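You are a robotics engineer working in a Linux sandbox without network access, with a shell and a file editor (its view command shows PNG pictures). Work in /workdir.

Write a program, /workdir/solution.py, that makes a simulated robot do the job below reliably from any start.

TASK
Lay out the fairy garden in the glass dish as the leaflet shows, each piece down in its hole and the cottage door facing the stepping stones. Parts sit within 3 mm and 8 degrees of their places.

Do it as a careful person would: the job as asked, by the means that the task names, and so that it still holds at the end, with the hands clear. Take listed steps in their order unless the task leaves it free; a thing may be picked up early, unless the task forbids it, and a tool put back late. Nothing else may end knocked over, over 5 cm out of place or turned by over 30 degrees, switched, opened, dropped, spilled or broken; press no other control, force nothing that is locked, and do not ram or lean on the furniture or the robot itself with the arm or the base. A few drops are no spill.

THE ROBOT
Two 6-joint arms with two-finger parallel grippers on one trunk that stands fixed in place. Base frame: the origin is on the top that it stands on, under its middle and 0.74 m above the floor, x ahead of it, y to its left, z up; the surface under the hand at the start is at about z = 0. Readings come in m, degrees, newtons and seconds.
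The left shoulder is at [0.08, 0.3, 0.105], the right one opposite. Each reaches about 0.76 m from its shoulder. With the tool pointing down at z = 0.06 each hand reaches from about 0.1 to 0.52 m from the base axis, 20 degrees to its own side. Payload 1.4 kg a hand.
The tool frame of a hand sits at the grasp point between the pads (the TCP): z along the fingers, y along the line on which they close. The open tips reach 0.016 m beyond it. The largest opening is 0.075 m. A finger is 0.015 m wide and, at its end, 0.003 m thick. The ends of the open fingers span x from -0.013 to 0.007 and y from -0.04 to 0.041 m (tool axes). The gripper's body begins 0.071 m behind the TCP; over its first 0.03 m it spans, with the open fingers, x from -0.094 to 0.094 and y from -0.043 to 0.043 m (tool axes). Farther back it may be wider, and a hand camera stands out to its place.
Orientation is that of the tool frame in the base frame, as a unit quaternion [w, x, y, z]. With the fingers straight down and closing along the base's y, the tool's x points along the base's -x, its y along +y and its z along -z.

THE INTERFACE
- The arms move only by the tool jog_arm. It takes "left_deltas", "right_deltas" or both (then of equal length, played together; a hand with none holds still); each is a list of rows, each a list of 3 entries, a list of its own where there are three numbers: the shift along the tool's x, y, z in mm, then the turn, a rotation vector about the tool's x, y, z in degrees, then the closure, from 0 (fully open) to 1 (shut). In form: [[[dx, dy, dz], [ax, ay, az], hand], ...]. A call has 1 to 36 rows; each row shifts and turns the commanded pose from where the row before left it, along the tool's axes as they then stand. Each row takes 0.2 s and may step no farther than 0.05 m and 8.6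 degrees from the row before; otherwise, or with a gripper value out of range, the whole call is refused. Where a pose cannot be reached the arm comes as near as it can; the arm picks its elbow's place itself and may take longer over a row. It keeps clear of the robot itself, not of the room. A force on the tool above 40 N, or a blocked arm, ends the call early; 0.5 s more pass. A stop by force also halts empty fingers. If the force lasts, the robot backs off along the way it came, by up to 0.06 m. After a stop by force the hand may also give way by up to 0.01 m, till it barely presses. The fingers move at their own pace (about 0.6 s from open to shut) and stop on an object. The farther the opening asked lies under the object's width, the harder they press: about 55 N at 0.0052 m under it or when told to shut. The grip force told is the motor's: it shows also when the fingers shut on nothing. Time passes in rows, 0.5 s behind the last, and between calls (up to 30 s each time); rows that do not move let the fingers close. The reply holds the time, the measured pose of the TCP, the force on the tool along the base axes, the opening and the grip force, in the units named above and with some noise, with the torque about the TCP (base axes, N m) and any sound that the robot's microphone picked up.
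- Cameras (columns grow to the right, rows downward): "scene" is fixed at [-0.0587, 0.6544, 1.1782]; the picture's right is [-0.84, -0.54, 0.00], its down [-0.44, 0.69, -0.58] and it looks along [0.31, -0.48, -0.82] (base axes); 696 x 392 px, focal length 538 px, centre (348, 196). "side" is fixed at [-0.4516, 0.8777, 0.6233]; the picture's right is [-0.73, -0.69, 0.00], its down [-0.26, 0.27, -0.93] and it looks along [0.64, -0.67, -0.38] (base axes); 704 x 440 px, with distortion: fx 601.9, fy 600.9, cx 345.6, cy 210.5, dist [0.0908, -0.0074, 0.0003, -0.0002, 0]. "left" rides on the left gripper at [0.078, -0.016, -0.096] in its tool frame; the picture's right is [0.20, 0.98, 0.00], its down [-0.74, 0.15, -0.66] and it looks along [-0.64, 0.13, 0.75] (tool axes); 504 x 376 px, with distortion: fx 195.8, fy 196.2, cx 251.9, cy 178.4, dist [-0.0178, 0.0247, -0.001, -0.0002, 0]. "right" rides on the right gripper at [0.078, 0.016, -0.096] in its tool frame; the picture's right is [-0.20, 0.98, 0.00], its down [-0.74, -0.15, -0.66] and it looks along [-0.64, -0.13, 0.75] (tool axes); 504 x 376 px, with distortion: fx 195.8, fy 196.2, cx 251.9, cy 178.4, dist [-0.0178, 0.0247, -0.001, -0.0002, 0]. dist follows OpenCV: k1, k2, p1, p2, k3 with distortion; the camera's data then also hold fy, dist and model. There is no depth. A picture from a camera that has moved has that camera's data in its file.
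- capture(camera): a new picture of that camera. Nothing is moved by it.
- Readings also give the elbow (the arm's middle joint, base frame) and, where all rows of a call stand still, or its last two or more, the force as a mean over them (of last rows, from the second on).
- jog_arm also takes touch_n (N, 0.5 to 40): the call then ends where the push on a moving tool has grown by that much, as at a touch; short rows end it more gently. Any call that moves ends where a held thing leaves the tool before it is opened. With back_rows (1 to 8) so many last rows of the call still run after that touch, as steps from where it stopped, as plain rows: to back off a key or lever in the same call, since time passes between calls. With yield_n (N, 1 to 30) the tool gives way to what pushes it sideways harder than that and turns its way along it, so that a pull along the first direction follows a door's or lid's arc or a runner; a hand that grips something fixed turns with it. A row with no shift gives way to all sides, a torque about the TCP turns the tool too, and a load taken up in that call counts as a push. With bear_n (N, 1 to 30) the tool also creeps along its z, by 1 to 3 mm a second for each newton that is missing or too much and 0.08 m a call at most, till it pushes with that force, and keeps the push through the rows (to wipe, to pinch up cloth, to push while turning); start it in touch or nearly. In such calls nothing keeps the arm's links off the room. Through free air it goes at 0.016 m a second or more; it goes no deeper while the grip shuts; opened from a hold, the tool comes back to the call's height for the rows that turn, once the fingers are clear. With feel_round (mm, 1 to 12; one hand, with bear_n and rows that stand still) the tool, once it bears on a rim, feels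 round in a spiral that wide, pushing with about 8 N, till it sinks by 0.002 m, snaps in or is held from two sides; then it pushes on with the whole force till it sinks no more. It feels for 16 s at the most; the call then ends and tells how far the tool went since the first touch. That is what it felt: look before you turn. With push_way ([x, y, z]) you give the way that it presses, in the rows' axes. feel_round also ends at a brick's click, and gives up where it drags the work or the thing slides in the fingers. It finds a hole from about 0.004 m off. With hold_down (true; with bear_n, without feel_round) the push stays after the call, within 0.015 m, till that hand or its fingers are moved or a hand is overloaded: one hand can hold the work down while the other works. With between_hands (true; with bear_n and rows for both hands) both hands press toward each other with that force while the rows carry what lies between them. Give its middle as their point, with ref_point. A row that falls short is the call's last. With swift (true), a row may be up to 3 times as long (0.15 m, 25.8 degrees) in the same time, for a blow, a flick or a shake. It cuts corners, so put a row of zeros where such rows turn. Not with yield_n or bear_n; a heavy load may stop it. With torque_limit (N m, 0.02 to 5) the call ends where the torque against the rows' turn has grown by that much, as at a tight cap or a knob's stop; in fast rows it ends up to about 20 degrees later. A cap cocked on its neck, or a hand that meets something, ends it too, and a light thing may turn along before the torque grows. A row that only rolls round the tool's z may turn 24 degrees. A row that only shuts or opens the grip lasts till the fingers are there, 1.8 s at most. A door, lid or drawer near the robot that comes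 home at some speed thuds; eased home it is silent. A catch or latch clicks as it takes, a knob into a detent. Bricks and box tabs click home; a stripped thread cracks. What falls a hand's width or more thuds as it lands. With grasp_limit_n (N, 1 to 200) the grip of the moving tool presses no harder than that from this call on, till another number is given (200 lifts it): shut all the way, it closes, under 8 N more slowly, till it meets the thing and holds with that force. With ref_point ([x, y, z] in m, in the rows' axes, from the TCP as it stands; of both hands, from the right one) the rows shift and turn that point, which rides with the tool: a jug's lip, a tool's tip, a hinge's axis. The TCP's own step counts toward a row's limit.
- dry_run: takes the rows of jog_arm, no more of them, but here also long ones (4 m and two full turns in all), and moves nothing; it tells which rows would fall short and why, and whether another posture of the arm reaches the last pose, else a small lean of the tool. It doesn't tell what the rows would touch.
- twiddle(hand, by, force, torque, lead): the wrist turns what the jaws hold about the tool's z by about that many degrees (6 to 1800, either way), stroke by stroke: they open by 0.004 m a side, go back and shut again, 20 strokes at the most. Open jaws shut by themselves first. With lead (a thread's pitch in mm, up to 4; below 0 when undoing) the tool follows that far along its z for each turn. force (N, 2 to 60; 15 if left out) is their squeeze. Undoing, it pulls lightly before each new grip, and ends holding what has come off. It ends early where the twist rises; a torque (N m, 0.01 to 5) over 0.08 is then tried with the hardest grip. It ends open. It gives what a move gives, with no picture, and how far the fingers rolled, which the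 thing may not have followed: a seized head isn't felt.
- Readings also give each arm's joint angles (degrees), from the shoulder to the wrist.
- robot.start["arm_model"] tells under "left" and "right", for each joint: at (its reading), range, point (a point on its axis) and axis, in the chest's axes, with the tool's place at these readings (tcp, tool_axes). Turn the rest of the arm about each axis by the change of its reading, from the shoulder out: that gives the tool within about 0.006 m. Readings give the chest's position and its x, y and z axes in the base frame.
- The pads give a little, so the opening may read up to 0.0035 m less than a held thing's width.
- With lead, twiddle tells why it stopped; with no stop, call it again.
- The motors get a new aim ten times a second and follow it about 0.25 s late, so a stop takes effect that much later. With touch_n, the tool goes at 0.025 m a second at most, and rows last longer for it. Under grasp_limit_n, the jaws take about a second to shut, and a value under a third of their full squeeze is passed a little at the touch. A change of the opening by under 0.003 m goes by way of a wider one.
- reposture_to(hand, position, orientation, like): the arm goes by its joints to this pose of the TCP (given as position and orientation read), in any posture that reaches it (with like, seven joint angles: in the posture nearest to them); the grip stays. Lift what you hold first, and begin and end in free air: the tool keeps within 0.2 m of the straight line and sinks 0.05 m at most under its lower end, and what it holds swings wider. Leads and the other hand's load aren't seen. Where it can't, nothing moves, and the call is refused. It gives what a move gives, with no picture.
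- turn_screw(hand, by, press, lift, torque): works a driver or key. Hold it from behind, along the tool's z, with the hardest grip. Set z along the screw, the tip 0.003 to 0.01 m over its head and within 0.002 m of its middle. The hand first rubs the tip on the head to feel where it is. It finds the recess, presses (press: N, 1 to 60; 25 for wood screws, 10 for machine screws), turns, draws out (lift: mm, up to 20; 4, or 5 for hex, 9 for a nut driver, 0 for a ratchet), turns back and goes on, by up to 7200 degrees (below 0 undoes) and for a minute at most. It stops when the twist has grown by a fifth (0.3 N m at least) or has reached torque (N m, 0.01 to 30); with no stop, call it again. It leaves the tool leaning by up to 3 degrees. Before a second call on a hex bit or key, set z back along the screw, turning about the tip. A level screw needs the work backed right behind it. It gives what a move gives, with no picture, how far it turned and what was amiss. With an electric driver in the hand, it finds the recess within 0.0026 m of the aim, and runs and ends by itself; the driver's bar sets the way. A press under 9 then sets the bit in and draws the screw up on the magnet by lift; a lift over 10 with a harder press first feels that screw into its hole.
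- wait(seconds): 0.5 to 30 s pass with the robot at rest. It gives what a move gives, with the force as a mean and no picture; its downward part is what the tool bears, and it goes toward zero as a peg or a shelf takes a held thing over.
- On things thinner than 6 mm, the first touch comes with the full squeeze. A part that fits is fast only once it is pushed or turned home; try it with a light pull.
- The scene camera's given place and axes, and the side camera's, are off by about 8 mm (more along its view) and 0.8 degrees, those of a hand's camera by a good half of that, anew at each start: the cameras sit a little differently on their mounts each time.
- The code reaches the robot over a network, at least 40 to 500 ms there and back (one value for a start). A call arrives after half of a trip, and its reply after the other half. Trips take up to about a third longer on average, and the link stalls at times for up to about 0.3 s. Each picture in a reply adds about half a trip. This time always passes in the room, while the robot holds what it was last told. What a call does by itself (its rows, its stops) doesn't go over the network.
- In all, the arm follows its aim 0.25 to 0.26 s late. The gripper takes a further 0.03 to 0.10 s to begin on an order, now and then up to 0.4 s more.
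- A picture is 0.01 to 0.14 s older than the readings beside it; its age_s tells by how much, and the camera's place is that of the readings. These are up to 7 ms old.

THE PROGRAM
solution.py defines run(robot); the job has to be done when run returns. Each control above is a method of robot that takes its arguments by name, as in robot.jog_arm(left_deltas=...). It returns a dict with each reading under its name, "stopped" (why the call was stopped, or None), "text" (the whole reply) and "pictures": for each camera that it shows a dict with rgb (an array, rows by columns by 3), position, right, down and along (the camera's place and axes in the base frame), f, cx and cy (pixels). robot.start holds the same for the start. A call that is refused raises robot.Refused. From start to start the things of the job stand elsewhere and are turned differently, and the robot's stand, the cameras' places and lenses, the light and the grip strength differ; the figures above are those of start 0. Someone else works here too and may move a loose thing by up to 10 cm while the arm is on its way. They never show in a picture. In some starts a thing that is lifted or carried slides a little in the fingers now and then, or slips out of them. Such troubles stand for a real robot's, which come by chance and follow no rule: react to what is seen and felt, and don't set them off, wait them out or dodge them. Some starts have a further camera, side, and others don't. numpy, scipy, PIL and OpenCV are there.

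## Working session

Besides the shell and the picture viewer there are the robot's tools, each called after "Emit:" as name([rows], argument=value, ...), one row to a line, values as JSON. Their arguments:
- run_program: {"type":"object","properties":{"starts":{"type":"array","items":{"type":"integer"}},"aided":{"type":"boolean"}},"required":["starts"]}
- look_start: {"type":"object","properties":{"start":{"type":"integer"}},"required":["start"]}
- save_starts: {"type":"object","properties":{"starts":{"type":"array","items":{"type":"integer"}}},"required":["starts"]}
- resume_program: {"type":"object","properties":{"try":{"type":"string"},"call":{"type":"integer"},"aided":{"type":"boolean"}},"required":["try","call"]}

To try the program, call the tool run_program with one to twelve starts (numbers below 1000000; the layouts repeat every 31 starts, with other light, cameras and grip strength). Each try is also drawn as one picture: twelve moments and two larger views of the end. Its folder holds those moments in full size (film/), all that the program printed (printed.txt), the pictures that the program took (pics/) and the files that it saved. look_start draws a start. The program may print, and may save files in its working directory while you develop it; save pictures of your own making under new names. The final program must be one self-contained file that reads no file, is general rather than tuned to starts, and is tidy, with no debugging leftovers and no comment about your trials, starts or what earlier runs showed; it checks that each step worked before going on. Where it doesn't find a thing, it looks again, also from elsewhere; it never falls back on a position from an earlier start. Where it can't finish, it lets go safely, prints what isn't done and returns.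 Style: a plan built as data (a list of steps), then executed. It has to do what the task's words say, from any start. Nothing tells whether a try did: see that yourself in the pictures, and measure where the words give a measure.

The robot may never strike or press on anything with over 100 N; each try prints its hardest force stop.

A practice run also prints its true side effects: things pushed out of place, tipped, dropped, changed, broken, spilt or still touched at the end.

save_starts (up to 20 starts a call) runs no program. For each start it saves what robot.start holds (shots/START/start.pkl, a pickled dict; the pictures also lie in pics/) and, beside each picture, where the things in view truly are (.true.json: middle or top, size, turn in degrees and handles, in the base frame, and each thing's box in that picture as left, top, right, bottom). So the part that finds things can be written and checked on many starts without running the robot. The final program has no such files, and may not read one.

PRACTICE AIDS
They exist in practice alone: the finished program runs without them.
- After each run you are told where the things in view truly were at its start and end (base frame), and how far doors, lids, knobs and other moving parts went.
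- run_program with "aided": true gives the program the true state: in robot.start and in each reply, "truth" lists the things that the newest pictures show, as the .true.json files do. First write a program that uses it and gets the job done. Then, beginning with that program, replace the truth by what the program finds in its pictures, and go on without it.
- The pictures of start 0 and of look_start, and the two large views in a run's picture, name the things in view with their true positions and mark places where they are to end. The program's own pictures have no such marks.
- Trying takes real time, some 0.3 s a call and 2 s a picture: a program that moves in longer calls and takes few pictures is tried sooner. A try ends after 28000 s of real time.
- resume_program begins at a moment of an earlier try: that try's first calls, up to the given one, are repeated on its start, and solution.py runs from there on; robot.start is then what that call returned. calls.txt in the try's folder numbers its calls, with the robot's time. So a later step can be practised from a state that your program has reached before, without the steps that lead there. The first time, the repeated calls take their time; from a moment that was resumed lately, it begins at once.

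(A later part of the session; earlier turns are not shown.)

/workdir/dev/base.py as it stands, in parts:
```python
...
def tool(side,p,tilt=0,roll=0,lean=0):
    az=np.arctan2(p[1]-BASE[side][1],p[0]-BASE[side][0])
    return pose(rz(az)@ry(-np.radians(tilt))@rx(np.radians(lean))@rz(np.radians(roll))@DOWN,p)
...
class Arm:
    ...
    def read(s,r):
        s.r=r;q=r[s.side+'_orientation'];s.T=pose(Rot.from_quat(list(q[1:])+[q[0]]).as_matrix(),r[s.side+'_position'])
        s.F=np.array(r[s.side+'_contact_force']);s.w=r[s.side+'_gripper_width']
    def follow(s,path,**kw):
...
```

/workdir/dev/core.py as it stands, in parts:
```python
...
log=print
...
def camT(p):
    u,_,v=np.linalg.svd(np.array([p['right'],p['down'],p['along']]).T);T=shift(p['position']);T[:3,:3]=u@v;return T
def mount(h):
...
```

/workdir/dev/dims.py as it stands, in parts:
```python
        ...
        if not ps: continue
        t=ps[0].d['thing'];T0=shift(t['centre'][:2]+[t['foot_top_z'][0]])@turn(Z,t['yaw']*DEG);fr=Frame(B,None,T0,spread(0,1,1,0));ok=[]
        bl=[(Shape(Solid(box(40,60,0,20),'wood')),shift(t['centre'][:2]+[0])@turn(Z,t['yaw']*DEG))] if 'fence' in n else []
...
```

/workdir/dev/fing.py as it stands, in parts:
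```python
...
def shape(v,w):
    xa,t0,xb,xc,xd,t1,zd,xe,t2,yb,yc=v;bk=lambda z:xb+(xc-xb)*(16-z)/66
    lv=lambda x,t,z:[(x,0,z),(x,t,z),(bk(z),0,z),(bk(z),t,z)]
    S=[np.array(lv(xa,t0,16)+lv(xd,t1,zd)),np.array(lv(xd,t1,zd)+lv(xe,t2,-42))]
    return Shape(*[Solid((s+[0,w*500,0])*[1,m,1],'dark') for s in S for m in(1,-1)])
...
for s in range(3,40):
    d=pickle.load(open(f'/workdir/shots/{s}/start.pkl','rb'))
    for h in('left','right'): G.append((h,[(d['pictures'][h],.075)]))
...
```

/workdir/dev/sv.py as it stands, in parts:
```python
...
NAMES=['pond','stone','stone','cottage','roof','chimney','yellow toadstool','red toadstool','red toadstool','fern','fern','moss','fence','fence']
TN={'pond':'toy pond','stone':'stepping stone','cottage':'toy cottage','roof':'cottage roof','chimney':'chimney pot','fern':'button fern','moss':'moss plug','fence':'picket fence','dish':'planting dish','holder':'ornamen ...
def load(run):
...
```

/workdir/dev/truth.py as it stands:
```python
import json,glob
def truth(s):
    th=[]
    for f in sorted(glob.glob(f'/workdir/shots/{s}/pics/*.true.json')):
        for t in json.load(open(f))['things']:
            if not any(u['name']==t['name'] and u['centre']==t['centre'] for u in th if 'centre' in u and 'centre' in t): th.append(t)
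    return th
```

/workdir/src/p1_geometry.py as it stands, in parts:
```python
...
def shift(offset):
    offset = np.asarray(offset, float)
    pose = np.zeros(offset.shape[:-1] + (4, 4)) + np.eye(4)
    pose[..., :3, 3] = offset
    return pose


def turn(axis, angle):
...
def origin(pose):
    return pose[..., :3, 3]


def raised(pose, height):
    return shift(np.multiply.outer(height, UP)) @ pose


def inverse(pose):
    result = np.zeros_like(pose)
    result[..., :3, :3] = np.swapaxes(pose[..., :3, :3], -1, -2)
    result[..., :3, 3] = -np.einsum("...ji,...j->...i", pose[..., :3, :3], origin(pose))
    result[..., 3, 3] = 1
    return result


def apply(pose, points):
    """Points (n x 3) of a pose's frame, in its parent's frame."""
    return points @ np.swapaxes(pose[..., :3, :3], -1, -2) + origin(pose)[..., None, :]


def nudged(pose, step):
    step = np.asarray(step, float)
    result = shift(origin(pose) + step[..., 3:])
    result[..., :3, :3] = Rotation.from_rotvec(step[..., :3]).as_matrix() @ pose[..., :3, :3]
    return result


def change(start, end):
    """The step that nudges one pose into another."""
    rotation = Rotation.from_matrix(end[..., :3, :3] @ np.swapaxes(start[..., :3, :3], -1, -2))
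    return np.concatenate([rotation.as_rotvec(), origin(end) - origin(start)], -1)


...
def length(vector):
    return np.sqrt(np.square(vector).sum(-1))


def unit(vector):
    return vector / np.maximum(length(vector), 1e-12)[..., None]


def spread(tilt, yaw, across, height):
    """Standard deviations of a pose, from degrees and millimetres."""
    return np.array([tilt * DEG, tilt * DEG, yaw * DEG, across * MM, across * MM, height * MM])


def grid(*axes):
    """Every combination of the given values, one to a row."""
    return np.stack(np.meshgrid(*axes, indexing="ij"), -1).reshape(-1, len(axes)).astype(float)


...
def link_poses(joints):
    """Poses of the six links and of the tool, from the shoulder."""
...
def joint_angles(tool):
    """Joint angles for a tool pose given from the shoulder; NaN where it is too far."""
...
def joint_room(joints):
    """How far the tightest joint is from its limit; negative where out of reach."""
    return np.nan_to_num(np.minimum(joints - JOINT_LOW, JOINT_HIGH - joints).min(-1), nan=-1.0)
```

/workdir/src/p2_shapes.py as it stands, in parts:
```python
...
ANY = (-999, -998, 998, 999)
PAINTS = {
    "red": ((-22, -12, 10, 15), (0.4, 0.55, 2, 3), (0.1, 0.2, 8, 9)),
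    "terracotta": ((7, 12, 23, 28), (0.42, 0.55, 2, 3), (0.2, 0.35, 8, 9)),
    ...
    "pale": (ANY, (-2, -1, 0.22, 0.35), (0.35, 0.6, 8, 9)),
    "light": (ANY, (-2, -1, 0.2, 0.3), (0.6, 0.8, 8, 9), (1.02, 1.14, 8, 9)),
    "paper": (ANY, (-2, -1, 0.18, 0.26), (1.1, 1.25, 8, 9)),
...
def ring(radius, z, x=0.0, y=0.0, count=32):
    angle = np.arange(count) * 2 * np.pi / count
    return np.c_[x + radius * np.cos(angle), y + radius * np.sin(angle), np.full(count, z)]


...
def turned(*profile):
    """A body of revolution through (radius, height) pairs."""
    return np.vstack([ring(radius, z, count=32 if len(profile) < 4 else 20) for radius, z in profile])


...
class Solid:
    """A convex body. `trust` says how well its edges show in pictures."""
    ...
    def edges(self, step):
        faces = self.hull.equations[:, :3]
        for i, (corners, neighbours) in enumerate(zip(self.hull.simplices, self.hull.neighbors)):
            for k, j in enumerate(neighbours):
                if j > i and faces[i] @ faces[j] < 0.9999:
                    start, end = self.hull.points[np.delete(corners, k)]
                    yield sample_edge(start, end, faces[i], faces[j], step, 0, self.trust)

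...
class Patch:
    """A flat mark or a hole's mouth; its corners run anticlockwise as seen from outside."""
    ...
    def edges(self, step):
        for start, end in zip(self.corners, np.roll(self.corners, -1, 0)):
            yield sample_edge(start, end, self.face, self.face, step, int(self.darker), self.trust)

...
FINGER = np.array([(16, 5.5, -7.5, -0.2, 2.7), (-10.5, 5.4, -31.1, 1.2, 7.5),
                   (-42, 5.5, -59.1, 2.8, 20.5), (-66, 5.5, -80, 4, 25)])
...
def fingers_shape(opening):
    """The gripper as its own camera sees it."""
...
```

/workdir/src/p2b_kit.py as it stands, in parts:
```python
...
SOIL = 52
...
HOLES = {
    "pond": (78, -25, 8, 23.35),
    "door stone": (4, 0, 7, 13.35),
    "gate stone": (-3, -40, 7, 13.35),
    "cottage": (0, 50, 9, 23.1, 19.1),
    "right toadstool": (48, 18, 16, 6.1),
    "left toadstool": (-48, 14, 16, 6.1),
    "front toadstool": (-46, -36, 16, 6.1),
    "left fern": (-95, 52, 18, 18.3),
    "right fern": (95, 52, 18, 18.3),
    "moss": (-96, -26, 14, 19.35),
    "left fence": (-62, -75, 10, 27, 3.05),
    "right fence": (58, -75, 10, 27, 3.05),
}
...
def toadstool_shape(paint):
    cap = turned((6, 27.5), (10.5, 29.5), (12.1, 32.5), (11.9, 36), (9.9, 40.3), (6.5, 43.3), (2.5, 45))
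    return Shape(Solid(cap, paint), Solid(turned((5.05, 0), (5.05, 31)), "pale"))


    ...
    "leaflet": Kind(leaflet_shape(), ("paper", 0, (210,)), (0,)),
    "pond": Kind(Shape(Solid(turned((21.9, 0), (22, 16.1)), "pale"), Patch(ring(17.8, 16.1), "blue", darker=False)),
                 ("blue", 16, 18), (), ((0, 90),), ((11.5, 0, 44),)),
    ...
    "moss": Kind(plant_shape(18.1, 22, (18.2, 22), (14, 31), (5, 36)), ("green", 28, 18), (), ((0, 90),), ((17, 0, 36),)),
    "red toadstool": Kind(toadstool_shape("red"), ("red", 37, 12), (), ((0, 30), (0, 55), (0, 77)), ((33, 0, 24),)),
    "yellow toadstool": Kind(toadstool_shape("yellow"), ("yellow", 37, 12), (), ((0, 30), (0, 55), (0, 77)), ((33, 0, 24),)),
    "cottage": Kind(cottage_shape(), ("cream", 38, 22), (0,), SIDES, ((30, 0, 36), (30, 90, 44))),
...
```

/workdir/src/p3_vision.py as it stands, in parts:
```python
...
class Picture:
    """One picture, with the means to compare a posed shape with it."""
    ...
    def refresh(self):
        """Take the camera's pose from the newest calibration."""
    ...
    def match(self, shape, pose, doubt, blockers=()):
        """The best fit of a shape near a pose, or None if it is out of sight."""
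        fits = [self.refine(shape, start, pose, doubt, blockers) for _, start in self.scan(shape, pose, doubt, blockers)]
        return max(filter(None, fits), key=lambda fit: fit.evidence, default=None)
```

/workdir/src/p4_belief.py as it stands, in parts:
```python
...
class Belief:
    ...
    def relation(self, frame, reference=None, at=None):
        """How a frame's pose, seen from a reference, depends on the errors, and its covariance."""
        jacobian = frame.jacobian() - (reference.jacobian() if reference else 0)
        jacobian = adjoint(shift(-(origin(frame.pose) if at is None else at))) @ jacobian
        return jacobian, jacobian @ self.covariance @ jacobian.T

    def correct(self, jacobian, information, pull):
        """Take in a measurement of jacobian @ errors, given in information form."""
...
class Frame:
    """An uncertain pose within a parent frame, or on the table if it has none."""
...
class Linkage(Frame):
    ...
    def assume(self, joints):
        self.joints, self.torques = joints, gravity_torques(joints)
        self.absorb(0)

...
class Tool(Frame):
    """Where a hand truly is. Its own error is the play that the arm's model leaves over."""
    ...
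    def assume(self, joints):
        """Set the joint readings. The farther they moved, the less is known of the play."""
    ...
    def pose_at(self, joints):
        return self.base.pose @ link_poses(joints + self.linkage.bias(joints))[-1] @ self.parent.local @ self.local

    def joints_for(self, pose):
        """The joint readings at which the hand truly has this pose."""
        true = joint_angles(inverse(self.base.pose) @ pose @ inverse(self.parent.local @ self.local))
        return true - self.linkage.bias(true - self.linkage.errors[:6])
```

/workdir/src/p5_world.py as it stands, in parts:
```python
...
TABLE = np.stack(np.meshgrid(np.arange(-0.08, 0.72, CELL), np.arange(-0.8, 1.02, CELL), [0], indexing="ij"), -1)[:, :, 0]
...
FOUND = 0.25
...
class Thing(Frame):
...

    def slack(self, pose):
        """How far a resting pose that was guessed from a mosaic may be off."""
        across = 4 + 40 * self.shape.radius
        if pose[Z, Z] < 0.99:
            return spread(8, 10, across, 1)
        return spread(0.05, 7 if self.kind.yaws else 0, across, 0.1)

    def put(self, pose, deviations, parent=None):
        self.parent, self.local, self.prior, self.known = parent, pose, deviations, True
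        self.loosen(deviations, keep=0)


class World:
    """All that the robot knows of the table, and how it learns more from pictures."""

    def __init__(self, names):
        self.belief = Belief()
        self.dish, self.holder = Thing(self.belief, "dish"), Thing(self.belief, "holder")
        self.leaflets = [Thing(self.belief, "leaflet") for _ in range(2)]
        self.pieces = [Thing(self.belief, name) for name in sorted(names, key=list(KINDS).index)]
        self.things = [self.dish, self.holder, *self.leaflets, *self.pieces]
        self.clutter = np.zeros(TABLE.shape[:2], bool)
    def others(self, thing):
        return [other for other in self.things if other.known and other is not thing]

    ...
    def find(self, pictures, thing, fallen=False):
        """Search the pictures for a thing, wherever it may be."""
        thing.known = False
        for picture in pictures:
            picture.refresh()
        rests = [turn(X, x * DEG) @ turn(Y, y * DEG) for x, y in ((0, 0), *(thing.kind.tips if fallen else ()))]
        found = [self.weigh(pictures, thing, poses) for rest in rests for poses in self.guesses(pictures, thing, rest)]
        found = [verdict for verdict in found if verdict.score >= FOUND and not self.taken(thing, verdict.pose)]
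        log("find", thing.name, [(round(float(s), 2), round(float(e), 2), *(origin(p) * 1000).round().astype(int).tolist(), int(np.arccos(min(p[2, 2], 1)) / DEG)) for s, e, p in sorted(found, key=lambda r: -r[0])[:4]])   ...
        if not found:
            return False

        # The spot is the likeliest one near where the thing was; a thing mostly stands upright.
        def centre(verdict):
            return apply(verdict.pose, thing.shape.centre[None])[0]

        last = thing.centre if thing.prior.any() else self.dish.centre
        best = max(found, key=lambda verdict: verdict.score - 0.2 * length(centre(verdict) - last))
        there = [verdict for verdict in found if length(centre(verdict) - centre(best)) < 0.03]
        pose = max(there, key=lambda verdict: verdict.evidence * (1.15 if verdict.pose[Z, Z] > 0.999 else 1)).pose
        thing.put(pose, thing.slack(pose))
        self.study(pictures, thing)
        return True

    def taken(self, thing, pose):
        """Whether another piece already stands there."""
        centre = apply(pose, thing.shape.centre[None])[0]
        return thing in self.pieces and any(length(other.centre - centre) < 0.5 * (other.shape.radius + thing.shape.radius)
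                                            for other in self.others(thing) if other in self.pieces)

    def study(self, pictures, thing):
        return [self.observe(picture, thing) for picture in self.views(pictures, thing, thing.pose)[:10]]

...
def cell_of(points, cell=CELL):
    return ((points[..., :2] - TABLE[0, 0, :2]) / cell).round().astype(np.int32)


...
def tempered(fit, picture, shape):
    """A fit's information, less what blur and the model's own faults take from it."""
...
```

```bash
cd /workdir/src; python - <<'E'
s=open('p2_shapes.py').read()
a=s.index('    "red": (');b=s.index('    "light":')
s=s[:a]+'''    "red": ((-18, -8, 11, 14.5), (0.25, 0.42, 2, 3), (0.1, 0.2, 8, 9)),
    "terracotta": ((10, 14, 22, 26), (0.28, 0.42, 2, 3), (0.2, 0.35, 8, 9)),
    "yellow": ((35, 39.5, 58, 66), (0.33, 0.48, 2, 3), (0.45, 0.65, 8, 9)),
    "green": ((54, 64, 125, 145), (0.15, 0.3, 2, 3), (0.04, 0.1, 8, 9)),
    "blue": ((180, 192, 235, 250), (0.12, 0.28, 2, 3), (0.12, 0.22, 8, 9)),
    "wood": ((24, 29, 39, 48), (0.24, 0.33, 0.6, 0.72), (0.45, 0.7, 8, 9)),
    "soil": ((12, 20, 33, 40), (0.13, 0.21, 0.42, 0.52), (0.2, 0.32, 0.98, 1.2)),
    "cream": ((28, 35, 62, 75), (0.06, 0.13, 0.33, 0.42), (0.35, 0.55, 8, 9)),
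    "dark": (ANY, (-2, -1, 0.45, 0.6), (-2, -1, 0.45, 0.62)),
    "pale": (ANY, (-2, -1, 0.28, 0.42), (0.3, 0.5, 8, 9)),
'''+s[b:]
open('p2_shapes.py','w').write(s)
s=open('p2b_kit.py').read()
s=s.replace("turned((6, 27.5), (10.5, 29.5), (12.1, 32.5), (11.9, 36), (9.9, 40.3), (6.5, 43.3), (2.5, 45))","turned((5, 27), (9, 28.5), (11, 30.5), (12.2, 33), (12, 36), (11, 39), (8.6, 42), (4, 44.5))").replace('turned((5.05, 0), (5.05, 31)), "pale")','turned((4.9, 0), (4.9, 28)), "pale")')
s=s.replace('''Solid(turned((21.9, 0), (22, 16.1)), "pale"), Patch(ring(17.8, 16.1), "blue", darker=False))''','''Solid(turned((21.9, 0), (22, 16.1))), Patch(ring(17.8, 16.1), "blue", darker=False))''')
open('p2b_kit.py','w').write(s)
s=open('p5_world.py').read()
s=s.replace("if verdict.score >= FOUND and not self.taken(thing, verdict.pose)]","if verdict.score >= FOUND\n                 and not self.taken(thing, verdict.pose) and self.steady(thing, verdict.pose)]")
s=s.replace('''    def study(''','''    def steady(self, thing, pose):
        """Whether a thing could rest like that, by itself or leaning on another."""
        corners = apply(pose, thing.shape.corners)
        feet = corners[corners[:, Z] < corners[:, Z].min() + 5 * MM, :2].astype(np.float32)
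        centre = apply(pose, thing.shape.centre[None])[0, :2]
        return (cv2.pointPolygonTest(cv2.convexHull(feet / MM), tuple(centre / MM), True) > -1.5
                or any(other.gap(corners).min() < 5 * MM for other in self.others(thing)))

    def study(''')
s=s.replace('''    def slack(self''','''    def gap(self, points):
        """About how far each point lies outside the thing."""
        local = apply(inverse(self.pose), points)
        return np.min([(local @ solid.planes[:, :3].T + solid.planes[:, 3]).max(1) for solid in self.shape.solids], 0)

    def slack(self''')
open('p5_world.py','w').write(s)
E
cat > p6_hand.py <<'E'
# ----------------------------------------------------------------------------- obstacles

class Terrain:
    """The height of whatever stands on the table, widened by a series of margins."""

    CELL = 2 * MM
    MARGINS = (1, 2, 4, 7, 10, 14)  # in cells
    CLUTTER_HEIGHT = 0.128
    WALL = 0.68

    def __init__(self, world, without=None):
        heights = np.kron(world.clutter * np.float32(self.CLUTTER_HEIGHT), np.ones((2, 2), np.float32))
        x, y = np.indices(heights.shape) * self.CELL + TABLE[0, 0, :2, None, None]
        heights[np.hypot(x - 0.06, abs(y) - 0.3) < 0.045] = 0.1
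        heights[np.hypot(x, y) < 0.05] = 0.09
        heights[(np.hypot(x + 0.02, y) < 0.04) | (x > self.WALL)] = 1
        for thing in world.others(without):
            for solid in thing.shape.solids:
                self.stamp(heights, solid, thing.pose, x, y)
        kernels = [cv2.getStructuringElement(form, (3, 3)) for form in (cv2.MORPH_RECT, cv2.MORPH_CROSS)]
        maps = []
        for margin in range(1, self.MARGINS[-1] + 1):
            heights = cv2.dilate(heights, kernels[margin % 2])
            maps += [heights] * (margin in self.MARGINS)
        self.maps = np.stack(maps, -1)

    def stamp(self, heights, solid, pose, x, y):
        cells = cell_of(apply(pose, solid.corners), self.CELL)
        area = tuple(slice(max(low, 0), max(high + 1, 0)) for low, high in zip(cells.min(0), cells.max(0)))
        a, b, c, d = (solid.planes @ inverse(pose)).T
        c = np.where(abs(c) < 1e-6, 1e-6, c)
        limits = (0.5 * MM - a * x[area][..., None] - b * y[area][..., None] - d) / c
        top, bottom = limits[..., c > 0].min(-1), limits[..., c < 0].max(-1)
        heights[area] = np.where(top > bottom, np.maximum(heights[area], top), heights[area])

    def room(self, points, bulk):
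        """How many margins a cloud of points clears; bulky points (1, 2) need wider ones."""
        cells = np.clip(cell_of(points, self.CELL), 0, np.array(self.maps.shape[:2]) - 1)
        headroom = np.array([0.5, 4, 9])[bulk] * MM
        free = self.maps[cells[..., 0], cells[..., 1]] < (points[..., Z] - headroom)[..., None]
        return (free.sum(-1) - bulk).min(-1)


@lru_cache
def gripper_cloud(side, opening):
    """Points on the outside of a gripper and its camera, and the bulk of each."""
    levels = np.r_[16:-12:-4, -14:-67:-10]
    front, back, inner, outer = (np.interp(-levels, -FINGER[:, 0], column) for column in FINGER.T[1:])
    fingers = np.vstack([np.c_[x, sign * (y + opening / 2), levels] for sign in (1, -1)
                         for x in (front + 1, (front + back) / 2, back) for y in (inner, outer)])
    half = max(50, opening / 2 + 26)
    body = grid(np.linspace(-94, 6, 5), np.linspace(-half, half, 6), [-68, -110])
    wrist = np.vstack([ring(radius, z, x=-44, count=10) for radius, z in ((38, -135), (52, -166), (52, -200))])
    camera = grid([35, 62, 94], np.array([0, 32]) * (-1 if side == "left" else 1), [-82, -112])
    points = np.vstack([fingers, body, wrist, camera])
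    return points * MM, np.digitize(-points[:, Z], (12, 60))


# ---------------------------------------------------------------------------------- hands

class Setback(Exception):
    """A part of a step did not work; the step may be tried again."""


CAMERA_MOUNT = np.array([[0.20220, -0.73864, -0.64306, 0.0781], [0.97934, 0.15251, 0.13277, -0.016],
                         [0.0, -0.65662, 0.75422, -0.0967], [0, 0, 0, 1]])
WIDE_OPEN = 75 * MM


def camera_pose(data):
    pose = shift(data["position"])
    pose[:3, :3] = Rotation.from_matrix(np.array([data["right"], data["down"], data["along"]]).T).as_matrix()
    return pose


class Hand:
    """One arm. It tracks the pose it was last told (`aim`) and closes the loop on its readings."""

    ROW_SHIFT, ROW_TURN, ROWS = 40 * MM, 8 * DEG, 36
    STICKING = np.array([0.3, 0.3, 0.3, 0.3, 0.3, 0.4]) * DEG

    def __init__(self, robot, world, side):
        self.robot, self.world, self.side = robot, world, side
        self.mirror = 1 if side == "left" else -1
        self.mount = np.diag([1, self.mirror, 1, 1]) @ CAMERA_MOUNT @ np.diag([self.mirror, 1, 1, 1])
        self.tool = Tool(world.belief, side)
        self.camera = Frame(world.belief, self.tool, self.mount, spread(0.3, 0.3, 3.7, 4.3))
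        self.load = None
        self.read(robot.start)
        self.aim, self.opening = self.joints, self.width

    @property
    def pose(self):
        self.tool.assume(self.joints)
        return self.tool.pose

    def read(self, reply):
        pose = shift(np.array(reply[self.side + "_position"]) - SHOULDER[self.side])
        pose[:3, :3] = Rotation.from_quat(np.roll(reply[self.side + "_orientation"], -1)).as_matrix()
        self.joints = joint_angles(pose)
        self.width = reply[self.side + "_gripper_width"]
        self.force = np.array(reply[self.side + "_contact_force"])
        self.tool.assume(self.joints)

    def look(self):
        data = self.robot.capture(camera=self.side)["pictures"][self.side]
        self.joints = joint_angles(shift(-SHOULDER[self.side]) @ camera_pose(data) @ inverse(self.mount))
        return Picture(data, self.camera, self.joints, fingers_shape(round(self.width / MM)))

    def see_fingers(self, picture):
        """Learn from the fingers' outline how the camera sits on the hand."""
        picture.refresh()
        jacobian, doubt = self.world.belief.relation(self.tool, self.camera)
        fit = picture.match(picture.fingers, self.tool.pose, doubt)
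        if fit and fit.score > 0.45:
            self.world.belief.correct(jacobian, *tempered(fit, picture, picture.fingers))

    # --- commands

    def rows(self, waypoints):
        """Rows that take the joints through the waypoints, and the joints after each row."""
        path = [self.aim]
        for goal in waypoints:
            for count in itertools.count(1):
                joints = np.linspace(path[-1], goal, count + 1)
                poses = link_poses(joints)[-1]
                steps = change(poses[:-1], poses[1:])
                if length(steps[:, 3:]).max() < self.ROW_SHIFT and length(steps[:, :3]).max() < self.ROW_TURN:
                    break
            path += list(joints[1:])
        poses = link_poses(np.array(path))[-1]
        steps = change(np.eye(4), inverse(poses[:-1]) @ poses[1:])
        closure = float(np.clip(1 - self.opening / WIDE_OPEN, 0, 1))
        return [[(step[3:] / MM).tolist(), (step[:3] / DEG).tolist(), closure] for step in steps], path[1:]

    def drive(self, *waypoints, **options):
        if not np.isfinite(waypoints).all():
            raise Setback("a pose is out of reach")
        rows, path = self.rows(np.clip(waypoints, JOINT_LOW + 0.3 * DEG, JOINT_HIGH - 0.3 * DEG))
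        for first in range(0, len(rows), self.ROWS):
            batch = slice(first, first + self.ROWS)
            reply = self.robot.jog_arm(**{self.side + "_deltas": rows[batch]}, **options)
            self.read(reply)
            self.aim = path[batch][-1]
            if reply["stopped"] or abs(self.aim - self.joints).max() > 8 * DEG:
                log("STOPPED", reply["stopped"], (self.aim - self.joints) / DEG, reply["text"][:600])  # DEV
                self.regain()
                raise Setback(f"the {self.side} arm was stopped: {reply['stopped'] or 'it fell short'}")

    def regain(self):
        """After a stop, make the pose that the arm has the pose that it is told."""
        pose = shift(SHOULDER[self.side]) @ link_poses(self.joints)[-1]
        self.aim = self.joints
        try:
            orientation = np.roll(Rotation.from_matrix(pose[:3, :3]).as_quat(), 1)
            self.read(self.robot.reposture_to(hand=self.side, position=origin(pose).tolist(),
                                              orientation=orientation.tolist()))
        except self.robot.Refused as refusal:
            print(f"The {self.side} arm stays as it stopped: {refusal}")

    def jaws(self, opening):
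        if abs(min(opening, WIDE_OPEN) - self.opening) > 0.5 * MM:
            self.opening = min(opening, WIDE_OPEN)
            self.drive(self.aim)

    # --- long moves

    def room(self, joints, terrain, opening=None, laden=True):
        """How many of the terrain's margins the hand clears at these joints; 0 or less if it can't be there."""
        opening = self.width if opening is None else opening
        points, bulk = gripper_cloud(self.side, round(opening / MM))
        if self.load and laden:
            corners = apply(self.load.local, self.load.shape.edges.point[::4])
            points, bulk = np.vstack([points, corners]), np.r_[bulk, np.ones(len(corners), int)]
        room = np.zeros(len(joints), int)
        possible = joint_room(joints) > 2 * DEG
        if possible.any():
            links = link_poses(joints[possible])
            own = apply(links[-1], points[::3])
            clear = np.ones(len(own), bool)
            shoulder, elbow = origin(links[1]), origin(links[2])
            for start, end, radius in ((shoulder * 0 - 0.1 * UP, shoulder, 0.058), (shoulder, elbow, 0.045)):
                axis, offset = (end - start)[:, None], own - start[:, None]
                part = np.clip((offset * axis).sum(-1) / (axis * axis).sum(-1), 0, 1)
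                clear &= length(offset - part[..., None] * axis).min(1) > radius
            room[possible] = clear * terrain.room(apply(self.tool.pose_at(joints[possible]), points), bulk)
        return room

    def stance(self, swing, radius, height, tilt, roll=0, lean=0):
        """Joints for a pose given round the shoulder, in degrees and metres; outwards is positive."""
        pose = (turn(Z, self.mirror * swing * DEG) @ shift((radius, 0, height - SHOULDER[self.side][Z]))
                @ turn(Y, -tilt * DEG) @ turn(X, lean * DEG) @ turn(Z, self.mirror * roll * DEG) @ turn(Y, np.pi))
        return joint_angles(pose)

    def aloft(self, joints, height, radius=None):
        """Joints above a pose, with the hand tipped outwards no more than that height needs."""
        pose = self.tool.pose_at(joints)
        out = (origin(pose) - SHOULDER[self.side]) * (1, 1, 0)
        move = max(height - pose[Z, 3], 0) * UP + (unit(out) * radius - out if radius else 0)
        tips = np.outer(np.arange(0, 70, 4) * DEG, np.cross(unit(out), UP))
        options = self.tool.joints_for(nudged(pose, np.c_[tips, np.tile(move, (len(tips), 1))]))
        options[:, 5] = np.clip(options[:, 5], JOINT_LOW[5] + 4 * DEG, JOINT_HIGH[5] - 4 * DEG)
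        return options[np.argmax(joint_room(options) > 3 * DEG)]

    def travel(self, goal, terrain):
        """Go to these joints by the lowest way that keeps well clear of everything."""
        ways = [[goal]] + [[self.aloft(self.joints, height, radius), self.aloft(goal, height, radius), goal]
                           for radius in (None, 0.3) for height in (0.09, 0.12, 0.15, 0.18, 0.21, 0.25)]
        rated = []
        for way in ways:
            if np.isfinite(way).all():
                joints = np.vstack([np.linspace(a, b, 2 + int(abs(b - a).max() / (2 * DEG)))
                                    for a, b in itertools.pairwise([self.joints, *way])])
                places = origin(link_poses(joints)[-1])
                away = np.minimum(length(places - places[0]), length(places - places[-1]))
                sagging = self.tool.joints_for(raised(self.tool.pose_at(joints), -np.minimum(0.3 * away, 14 * MM)))
                sagging = np.clip(sagging, JOINT_LOW + 2.1 * DEG, JOINT_HIGH - 2.1 * DEG)
                lack = np.minimum(1 + away / 0.03, 4).astype(int) - self.room(sagging, terrain)
                rated.append((lack[away > 5 * MM].max(initial=0), len(rated), way))
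                if rated[-1][0] <= 0 and self.can_follow(way):
                    return self.drive(*np.repeat(way, 2, 0)[:-1])
        for lack, _, way in sorted(rated):
            if 0 < lack < 4 and self.can_follow(way):
                log("tight way", lack, _)  # DEV
                return self.drive(*np.repeat(way, 2, 0)[:-1])
        raise Setback(f"the {self.side} hand finds no free way")

    def can_follow(self, way):
        rows = self.rows(way)[0]
        if len(rows) > self.ROWS:
            poses = link_poses(np.vstack([np.linspace(a, b, 11) for a, b in itertools.pairwise([self.aim, *way])]))[-1]
            steps = change(np.eye(4), inverse(poses[:-1]) @ poses[1:])
            rows = [[(step[3:] / MM).tolist(), (step[:3] / DEG).tolist(), rows[0][2]] for step in steps]
        reply = self.robot.dry_run(**{self.side + "_deltas": rows})
        if f"{self.side} hand would fall short" in reply: log("DRY", reply["text"][:500])  # DEV
        return f"{self.side} hand would fall short" not in reply

    # --- short moves

    def glide(self, goal):
        """Move straight to a pose, by as much as the readings say is missing."""
        start = self.pose
        step = change(start, goal)
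        parts = np.linspace(0, 1, 2 + int(length(step[3:]) / (12 * MM)))[1:]
        joints = self.tool.joints_for(nudged(start, np.outer(parts, step)))
        self.drive(*(joints + np.clip(self.aim - self.joints, -2.5 * DEG, 2.5 * DEG)))

    def inch(self, move, point, boost=0.0):
        """Shift a point of the hand a little: up and down with the arm, sideways with the wrist.

        The joints stick until their aim is some way ahead, so the wrist is aimed past its goal.
        """
        aim = self.aim + self.tool.joints_for(raised(self.pose, move[Z])) - self.joints
        links = [self.tool.base.pose @ link for link in self.tool.linkage.links]
        levers = np.array([np.cross(links[k][:3, JOINT_AXES[k]], point - origin(links[k])) for k in (3, 4)])
        for k, angle, lever in zip((3, 4), np.linalg.solve(levers[:, :2].T, move[:2]), length(levers)):
            if abs(angle) * lever > 0.25 * MM:
                ahead = max(np.sign(angle) * (self.aim[k] - self.joints[k]), self.STICKING[k])
                aim[k] += self.joints[k] + np.sign(angle) * ahead - self.aim[k] + (0.8 + boost) * angle
        self.drive(aim)

    def settle(self, goal, point, across, height, tries=10):
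        """Bring a point of the hand to where it is at the goal pose, within these tolerances."""
        for _ in range(tries):
            here, there = apply(self.pose, point[None])[0], apply(goal, point[None])[0]
            miss = there - here
            if length(miss[:2]) < across and abs(miss[Z]) < height:
                break
            if length(miss[:2]) > 4 * MM or length(change(self.pose, goal)[:3]) > 2.5 * DEG:
                self.glide(raised(goal, max(-0.25 * miss[Z], 0)))
            else:
                self.inch(miss * (1, 1, 0.75 * (abs(miss[Z]) > 0.6 * height)), here)
        log("  settle", _, miss / MM, change(self.pose, goal)[:3] / DEG)  # DEV

    def relax(self):
        """Stop pushing, without moving."""
        self.drive(self.joints + np.clip(self.aim - self.joints, -self.STICKING, self.STICKING))
E
cat > p7_routes.py <<'E'
# -------------------------------------------------------------------------------- routes

PAD = np.array([-1, 0, 10]) * MM  # the point of the tool that pinches
TIPS = np.array([(6, 0, 16), (-7.5, 0, 16)]) * MM
PITCHES = np.arange(-140, 141, 5) * DEG
Grasp = namedtuple("Grasp", "cost pose hold width")
Route = namedtuple("Route", "cost hand pose width goal")
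# Where a piece is to go: its pose within `base` (None is the table), and how deep it sinks in there.
Goal = namedtuple("Goal", "name base local depth")


def goal_pose(goal):
    return goal.base.pose @ goal.local if goal.base else goal.local


def alike(kind, pose):
    """All poses in which a piece looks the same as in this one."""
    if kind.yaws:
        return pose @ turn(Z, np.array(kind.yaws) * DEG)
    return pose @ turn(Z, np.arctan2(pose[Z, Y], pose[Z, X]) + np.arange(0, 360, 12) * DEG)


def open_for(width):
    return min(width + 17 * MM, WIDE_OPEN)


def pose_costs(hand, poses, terrain, opening, rise):
    """How awkward each tool pose is, where the hand must also rise that far; infinite if it can't be."""
    flat = poses.reshape(-1, 4, 4)
    costs = np.full(len(flat), np.inf)
    keep = np.flatnonzero((flat[:, Z, Z] < -0.4) & (abs(flat[:, Z, Y]) < 0.3))
    joints, above = (hand.tool.joints_for(raised(flat[keep], height)) for height in (0, rise))
    slack = np.minimum(joint_room(joints), joint_room(above)) / DEG
    usable = (slack > 3) & (np.fmin(joints[:, 2], above[:, 2]) > 32 * DEG)
    keep, joints, slack = keep[usable], joints[usable], slack[usable]
    room = np.clip(hand.room(joints, terrain, opening, laden=False), 0, 4)
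    costs[keep] = (np.array([np.inf, 5, 2, 0.6, 0])[room] + (np.arccos(-flat[keep, Z, Z].clip(-1, 1)) / (20 * DEG)) ** 2
                   + 0.15 * np.maximum(10 - slack, 0) + 0.1 * joints[:, 5] ** 2 + np.maximum(1.2 - joints[:, 2], 0))
    return costs.reshape(poses.shape[:-2])


def grasps(hand, piece, terrain):
    """The best way for a hand to take a piece, for each way of holding it."""
    stands = alike(piece.kind, piece.pose)
    stands = stands[np.argsort(abs(stands[:, Z, Y]))[:2]] if piece.tilt > 12 * DEG and not piece.kind.yaws else stands
    floor = apply(piece.pose, piece.shape.corners)[:, Z].min()
    for height, angle, width in piece.kind.grips:
        for flip in (0, 180) if len(piece.kind.yaws) == 1 else (0,):
            holds = shift(height * MM * UP) @ turn(Z, (angle + flip) * DEG) @ turn(Y, np.pi + PITCHES) @ shift(-PAD)
            poses = stands[:, None] @ holds
            poses = raised(poses, np.maximum(floor + 1.2 * MM - apply(poses, TIPS)[..., Z].min(-1), 0))
            costs = pose_costs(hand, poses, terrain, open_for(width * MM), 30 * MM)
            for k, best in enumerate(costs.argmin(0)):
                if np.isfinite(costs[best, k]):
                    second_choice = 1.5 * (width > 10 * piece.kind.grips[0][2])
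                    yield Grasp(costs[best, k] + second_choice, poses[best, k], inverse(stands[best]) @ poses[best, k], width * MM)


def releases(hand, kind, holds, width, goal, terrain):
    """For each hold, the tool poses that leave the piece at its goal, and their costs."""
    place = goal_pose(goal)
    poses = alike(kind, place)[:, None] @ holds
    rim = place[Z, 3] + goal.depth
    short = np.maximum(rim + 2 * MM - apply(poses, TIPS)[..., Z].min(-1), 0)
    costs = pose_costs(hand, raised(poses, short), terrain, width + 10 * MM, goal.depth + 12 * MM)
    return poses, np.where(short < max(goal.depth - 2 * MM, 1.5 * MM), 1.5 * costs + 0.2 * short / MM, np.inf)


def direct_routes(hands, piece, goals, terrain):
    """The cheapest way to take a piece to each goal in one grasp."""
    best = [Route(np.inf, None, None, None, goal) for goal in goals]
    for hand in hands:
        for width, group in itertools.groupby(grasps(hand, piece, terrain), key=lambda grasp: grasp.width):
            group = Grasp(*map(np.array, zip(*group)))
            for k, goal in enumerate(goals):
                costs = group.cost + releases(hand, piece.kind, group.hold, width, goal, terrain)[1].min(0)
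                if costs.min() < best[k].cost:
                    best[k] = Route(costs.min(), hand, group.pose[costs.argmin()], width, goal)
    return best


def stopovers(piece, terrain):
    """Free places on the table where a piece can be stood between two grasps."""
    spots = grid(np.arange(0.12, 0.45, 0.02), np.arange(-0.45, 0.7, 0.02), [0])
    around = np.vstack([ring(piece.shape.radius * part, 3 * MM, count=10) for part in (0.4, 1)])
    spots = spots[terrain.room(spots[:, None] + around, np.zeros(len(around), int)) >= 4]
    chosen = []
    for wanted in ((0.22, 0, 0), (0.32, 0, 0), (0.14, 0, 0), (0.25, 0.1, 0), (0.25, -0.1, 0), (0.2, 0.16, 0),
                   (0.2, -0.16, 0), (0.32, 0.3, 0), (0.32, -0.3, 0), (0.22, 0.5, 0), piece.centre):
        if len(spots):
            chosen.append(spots[length(spots - wanted).argmin()])
            spots = spots[length(spots - chosen[-1]) > 0.04]
    yaws = np.arange(0, 360 / len(piece.kind.yaws), 45) if piece.kind.yaws else [0]
    return [Goal(None, None, shift(spot) @ turn(Z, yaw * DEG), 0.0) for spot in chosen for yaw in yaws]


Imagined = namedtuple("Imagined", "kind shape pose tilt")


def plan_route(hands, piece, goal, terrain, fixtures=()):
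    """The first leg of the best way to a goal: straight there, or to a stopover for a new grasp."""
    regrasp = 7.0
    best, = direct_routes(hands, piece, [goal], terrain)
    if best.cost > regrasp + 1:
        stops = [*fixtures, *(stopovers(piece, terrain) if piece.name != "fence" else ())]
        for first in sorted(direct_routes(hands, piece, stops, terrain), key=lambda route: route.cost):
            if first.cost + regrasp >= best.cost:
                break
            second, = direct_routes(hands, Imagined(piece.kind, piece.shape, goal_pose(first.goal), 0), [goal], terrain)
            rest = min(second.cost, 40 + 100 * length(origin(goal_pose(first.goal)) - (0.25, 0, 0)))
            best = min(best, first._replace(cost=first.cost + regrasp + rest), key=lambda route: route.cost)
    if not np.isfinite(best.cost):
        raise Setback(f"no hand can take the {piece.name} where it lies")
    return best
E
cd ../dev; cat > feas.py <<'E'
from sv import *
from truth import truth
class R: pass
SE=[('pond','pond'),('stone','door stone'),('stone','gate stone'),('cottage','cottage'),('roof',0),('chimney',1),('yellow toadstool','right toadstool'),('red toadstool','left toadstool'),('red toadstool','front toadstool'),('fern','left fern'),('fern','right fern'),('moss','moss'),('fence','left fence'),('fence','right fence')]
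for s in map(int,sys.argv[1:]):
    r=R();r.start=pickle.load(open(f'/workdir/shots/{s}/start.pkl','rb'));W=World(NAMES);H=[Hand(r,W,h) for h in SHOULDER];tr=truth(s);t0=time.time()
    F=[t for t in tr if t['name']=='picket fence']
    for th in W.things:
        c=[u for u in tr if u['name']==TN.get(th.name,th.name)]
        if c: u=c[0];tr.remove(u);T=shift(u['centre'])@turn(Z,u['yaw']*DEG)@turn(Y,u['tilt']*DEG)@shift(-th.shape.centre);th.put(raised(T,u['foot_top_z'][0]-apply(T,th.shape.corners)[:,2].min()),np.zeros(6))
    if len(F)==2:
        a,b=sorted([np.array(f['centre']) for f in F],key=lambda c:-c[1]);d=unit(b-a);W.holder.put(shift((a-.05*d)*(1,1,0))@turn(Z,np.arctan2(d[1],d[0])),np.zeros(6))
    g=[t for t in tr if t['name']=='glass tube'];o=[];done={}
    if g: c=g[0]['centre'];W.leaflets[0].put(shift([c[0]+.103,c[1]+.497,0]),np.zeros(6));W.clutter|=(abs(TABLE[...,0]-c[0])<.035)&(TABLE[...,1]<c[1]+.025)
    for n,seat in SE:
        goal=Goal(seat,W.dish,shift(np.r_[HOLES[seat][:2],SOIL-HOLES[seat][2]]*MM),HOLES[seat][2]*MM) if seat in HOLES else Goal(n,done[('cottage','roof')[seat]],shift([0,0,(.033,.03)[seat]]),(.009,.011)[seat])
        ps=[p for p in W.pieces if p.name==n and p.known and not p.seat]
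        if not ps: o.append(n[:3]+'?');continue
        p=ps[0];txt=n[:3]+':'
        for k in range(4):
            try: ro=plan_route(H,p,goal,Terrain(W,p))
            except Setback: txt+='FAIL';break
            txt+=f"{ro.hand.side[0]}{np.arccos(-ro.pose[2,2]*.99999)/DEG:.0f}({ro.cost:.0f})";p.local=goal_pose(ro.goal)
            if ro.goal is goal: break
        p.local=goal_pose(goal);p.seat=1;done[n]=p
        if k or 'FAIL' in txt or ro.cost>5: o.append(txt)
    print(s,round(time.time()-t0),'s',' '.join(o),flush=True)
E
(python feas.py $(seq 0 2 30) > ../tmp/f0.txt 2>&1 &  python feas.py $(seq 1 2 30) > ../tmp/f1.txt 2>&1; wait); cat ../tmp/f0.txt ../tmp/f1.txt
```

```text
0 1 s chi:r20(7) yel:r25(6) fer?
2 1 s 
4 1 s red:r5(10)l5(2)
6 1 s roo:FAIL yel:r35(8) red:r25(8)
8 1 s 
10 1 s cot:r15(9)r0(0)
12 1 s fer:l25(5)
14 1 s red:r0(8)l10(1)
16 1 s 
18 1 s roo:r5(7)r5(0) fer:l5(8)r0(0)
20 1 s 
22 1 s sto:FAIL cot:r20(10)l0(0) fen:l35(11) fen:r15(5)
24 1 s sto:l10(10)l0(1) sto:l30(14)l0(1)
26 1 s roo:FAIL fen:r30(6)
28 1 s roo:r10(9)l5(1) red:r15(6)
30 1 s red:FAIL fer:l0(8)r0(1)
1 1 s pon:l5(8) sto:l35(16)l0(1) sto:l15(10)l0(1) yel:FAIL mos:FAIL
3 1 s 
5 1 s sto:l5(6) chi:r20(6)
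7 1 s fer:l25(6)
9 1 s 
11 1 s cot:r0(7)l0(0)
13 1 s cot:r0(8)l0(0) chi?
15 1 s 
17 1 s chi:r30(8)
19 1 s roo:r20(15)l0(0) red:r40(20)l10(1) fen:r40(12)
21 1 s cot:r5(8)l0(0) red:l30(6)
23 1 s fer:l40(14)
25 2 s cot:r0(8)r10(1)
27 1 s cot:r20(10)r0(0)
29 1 s 
```

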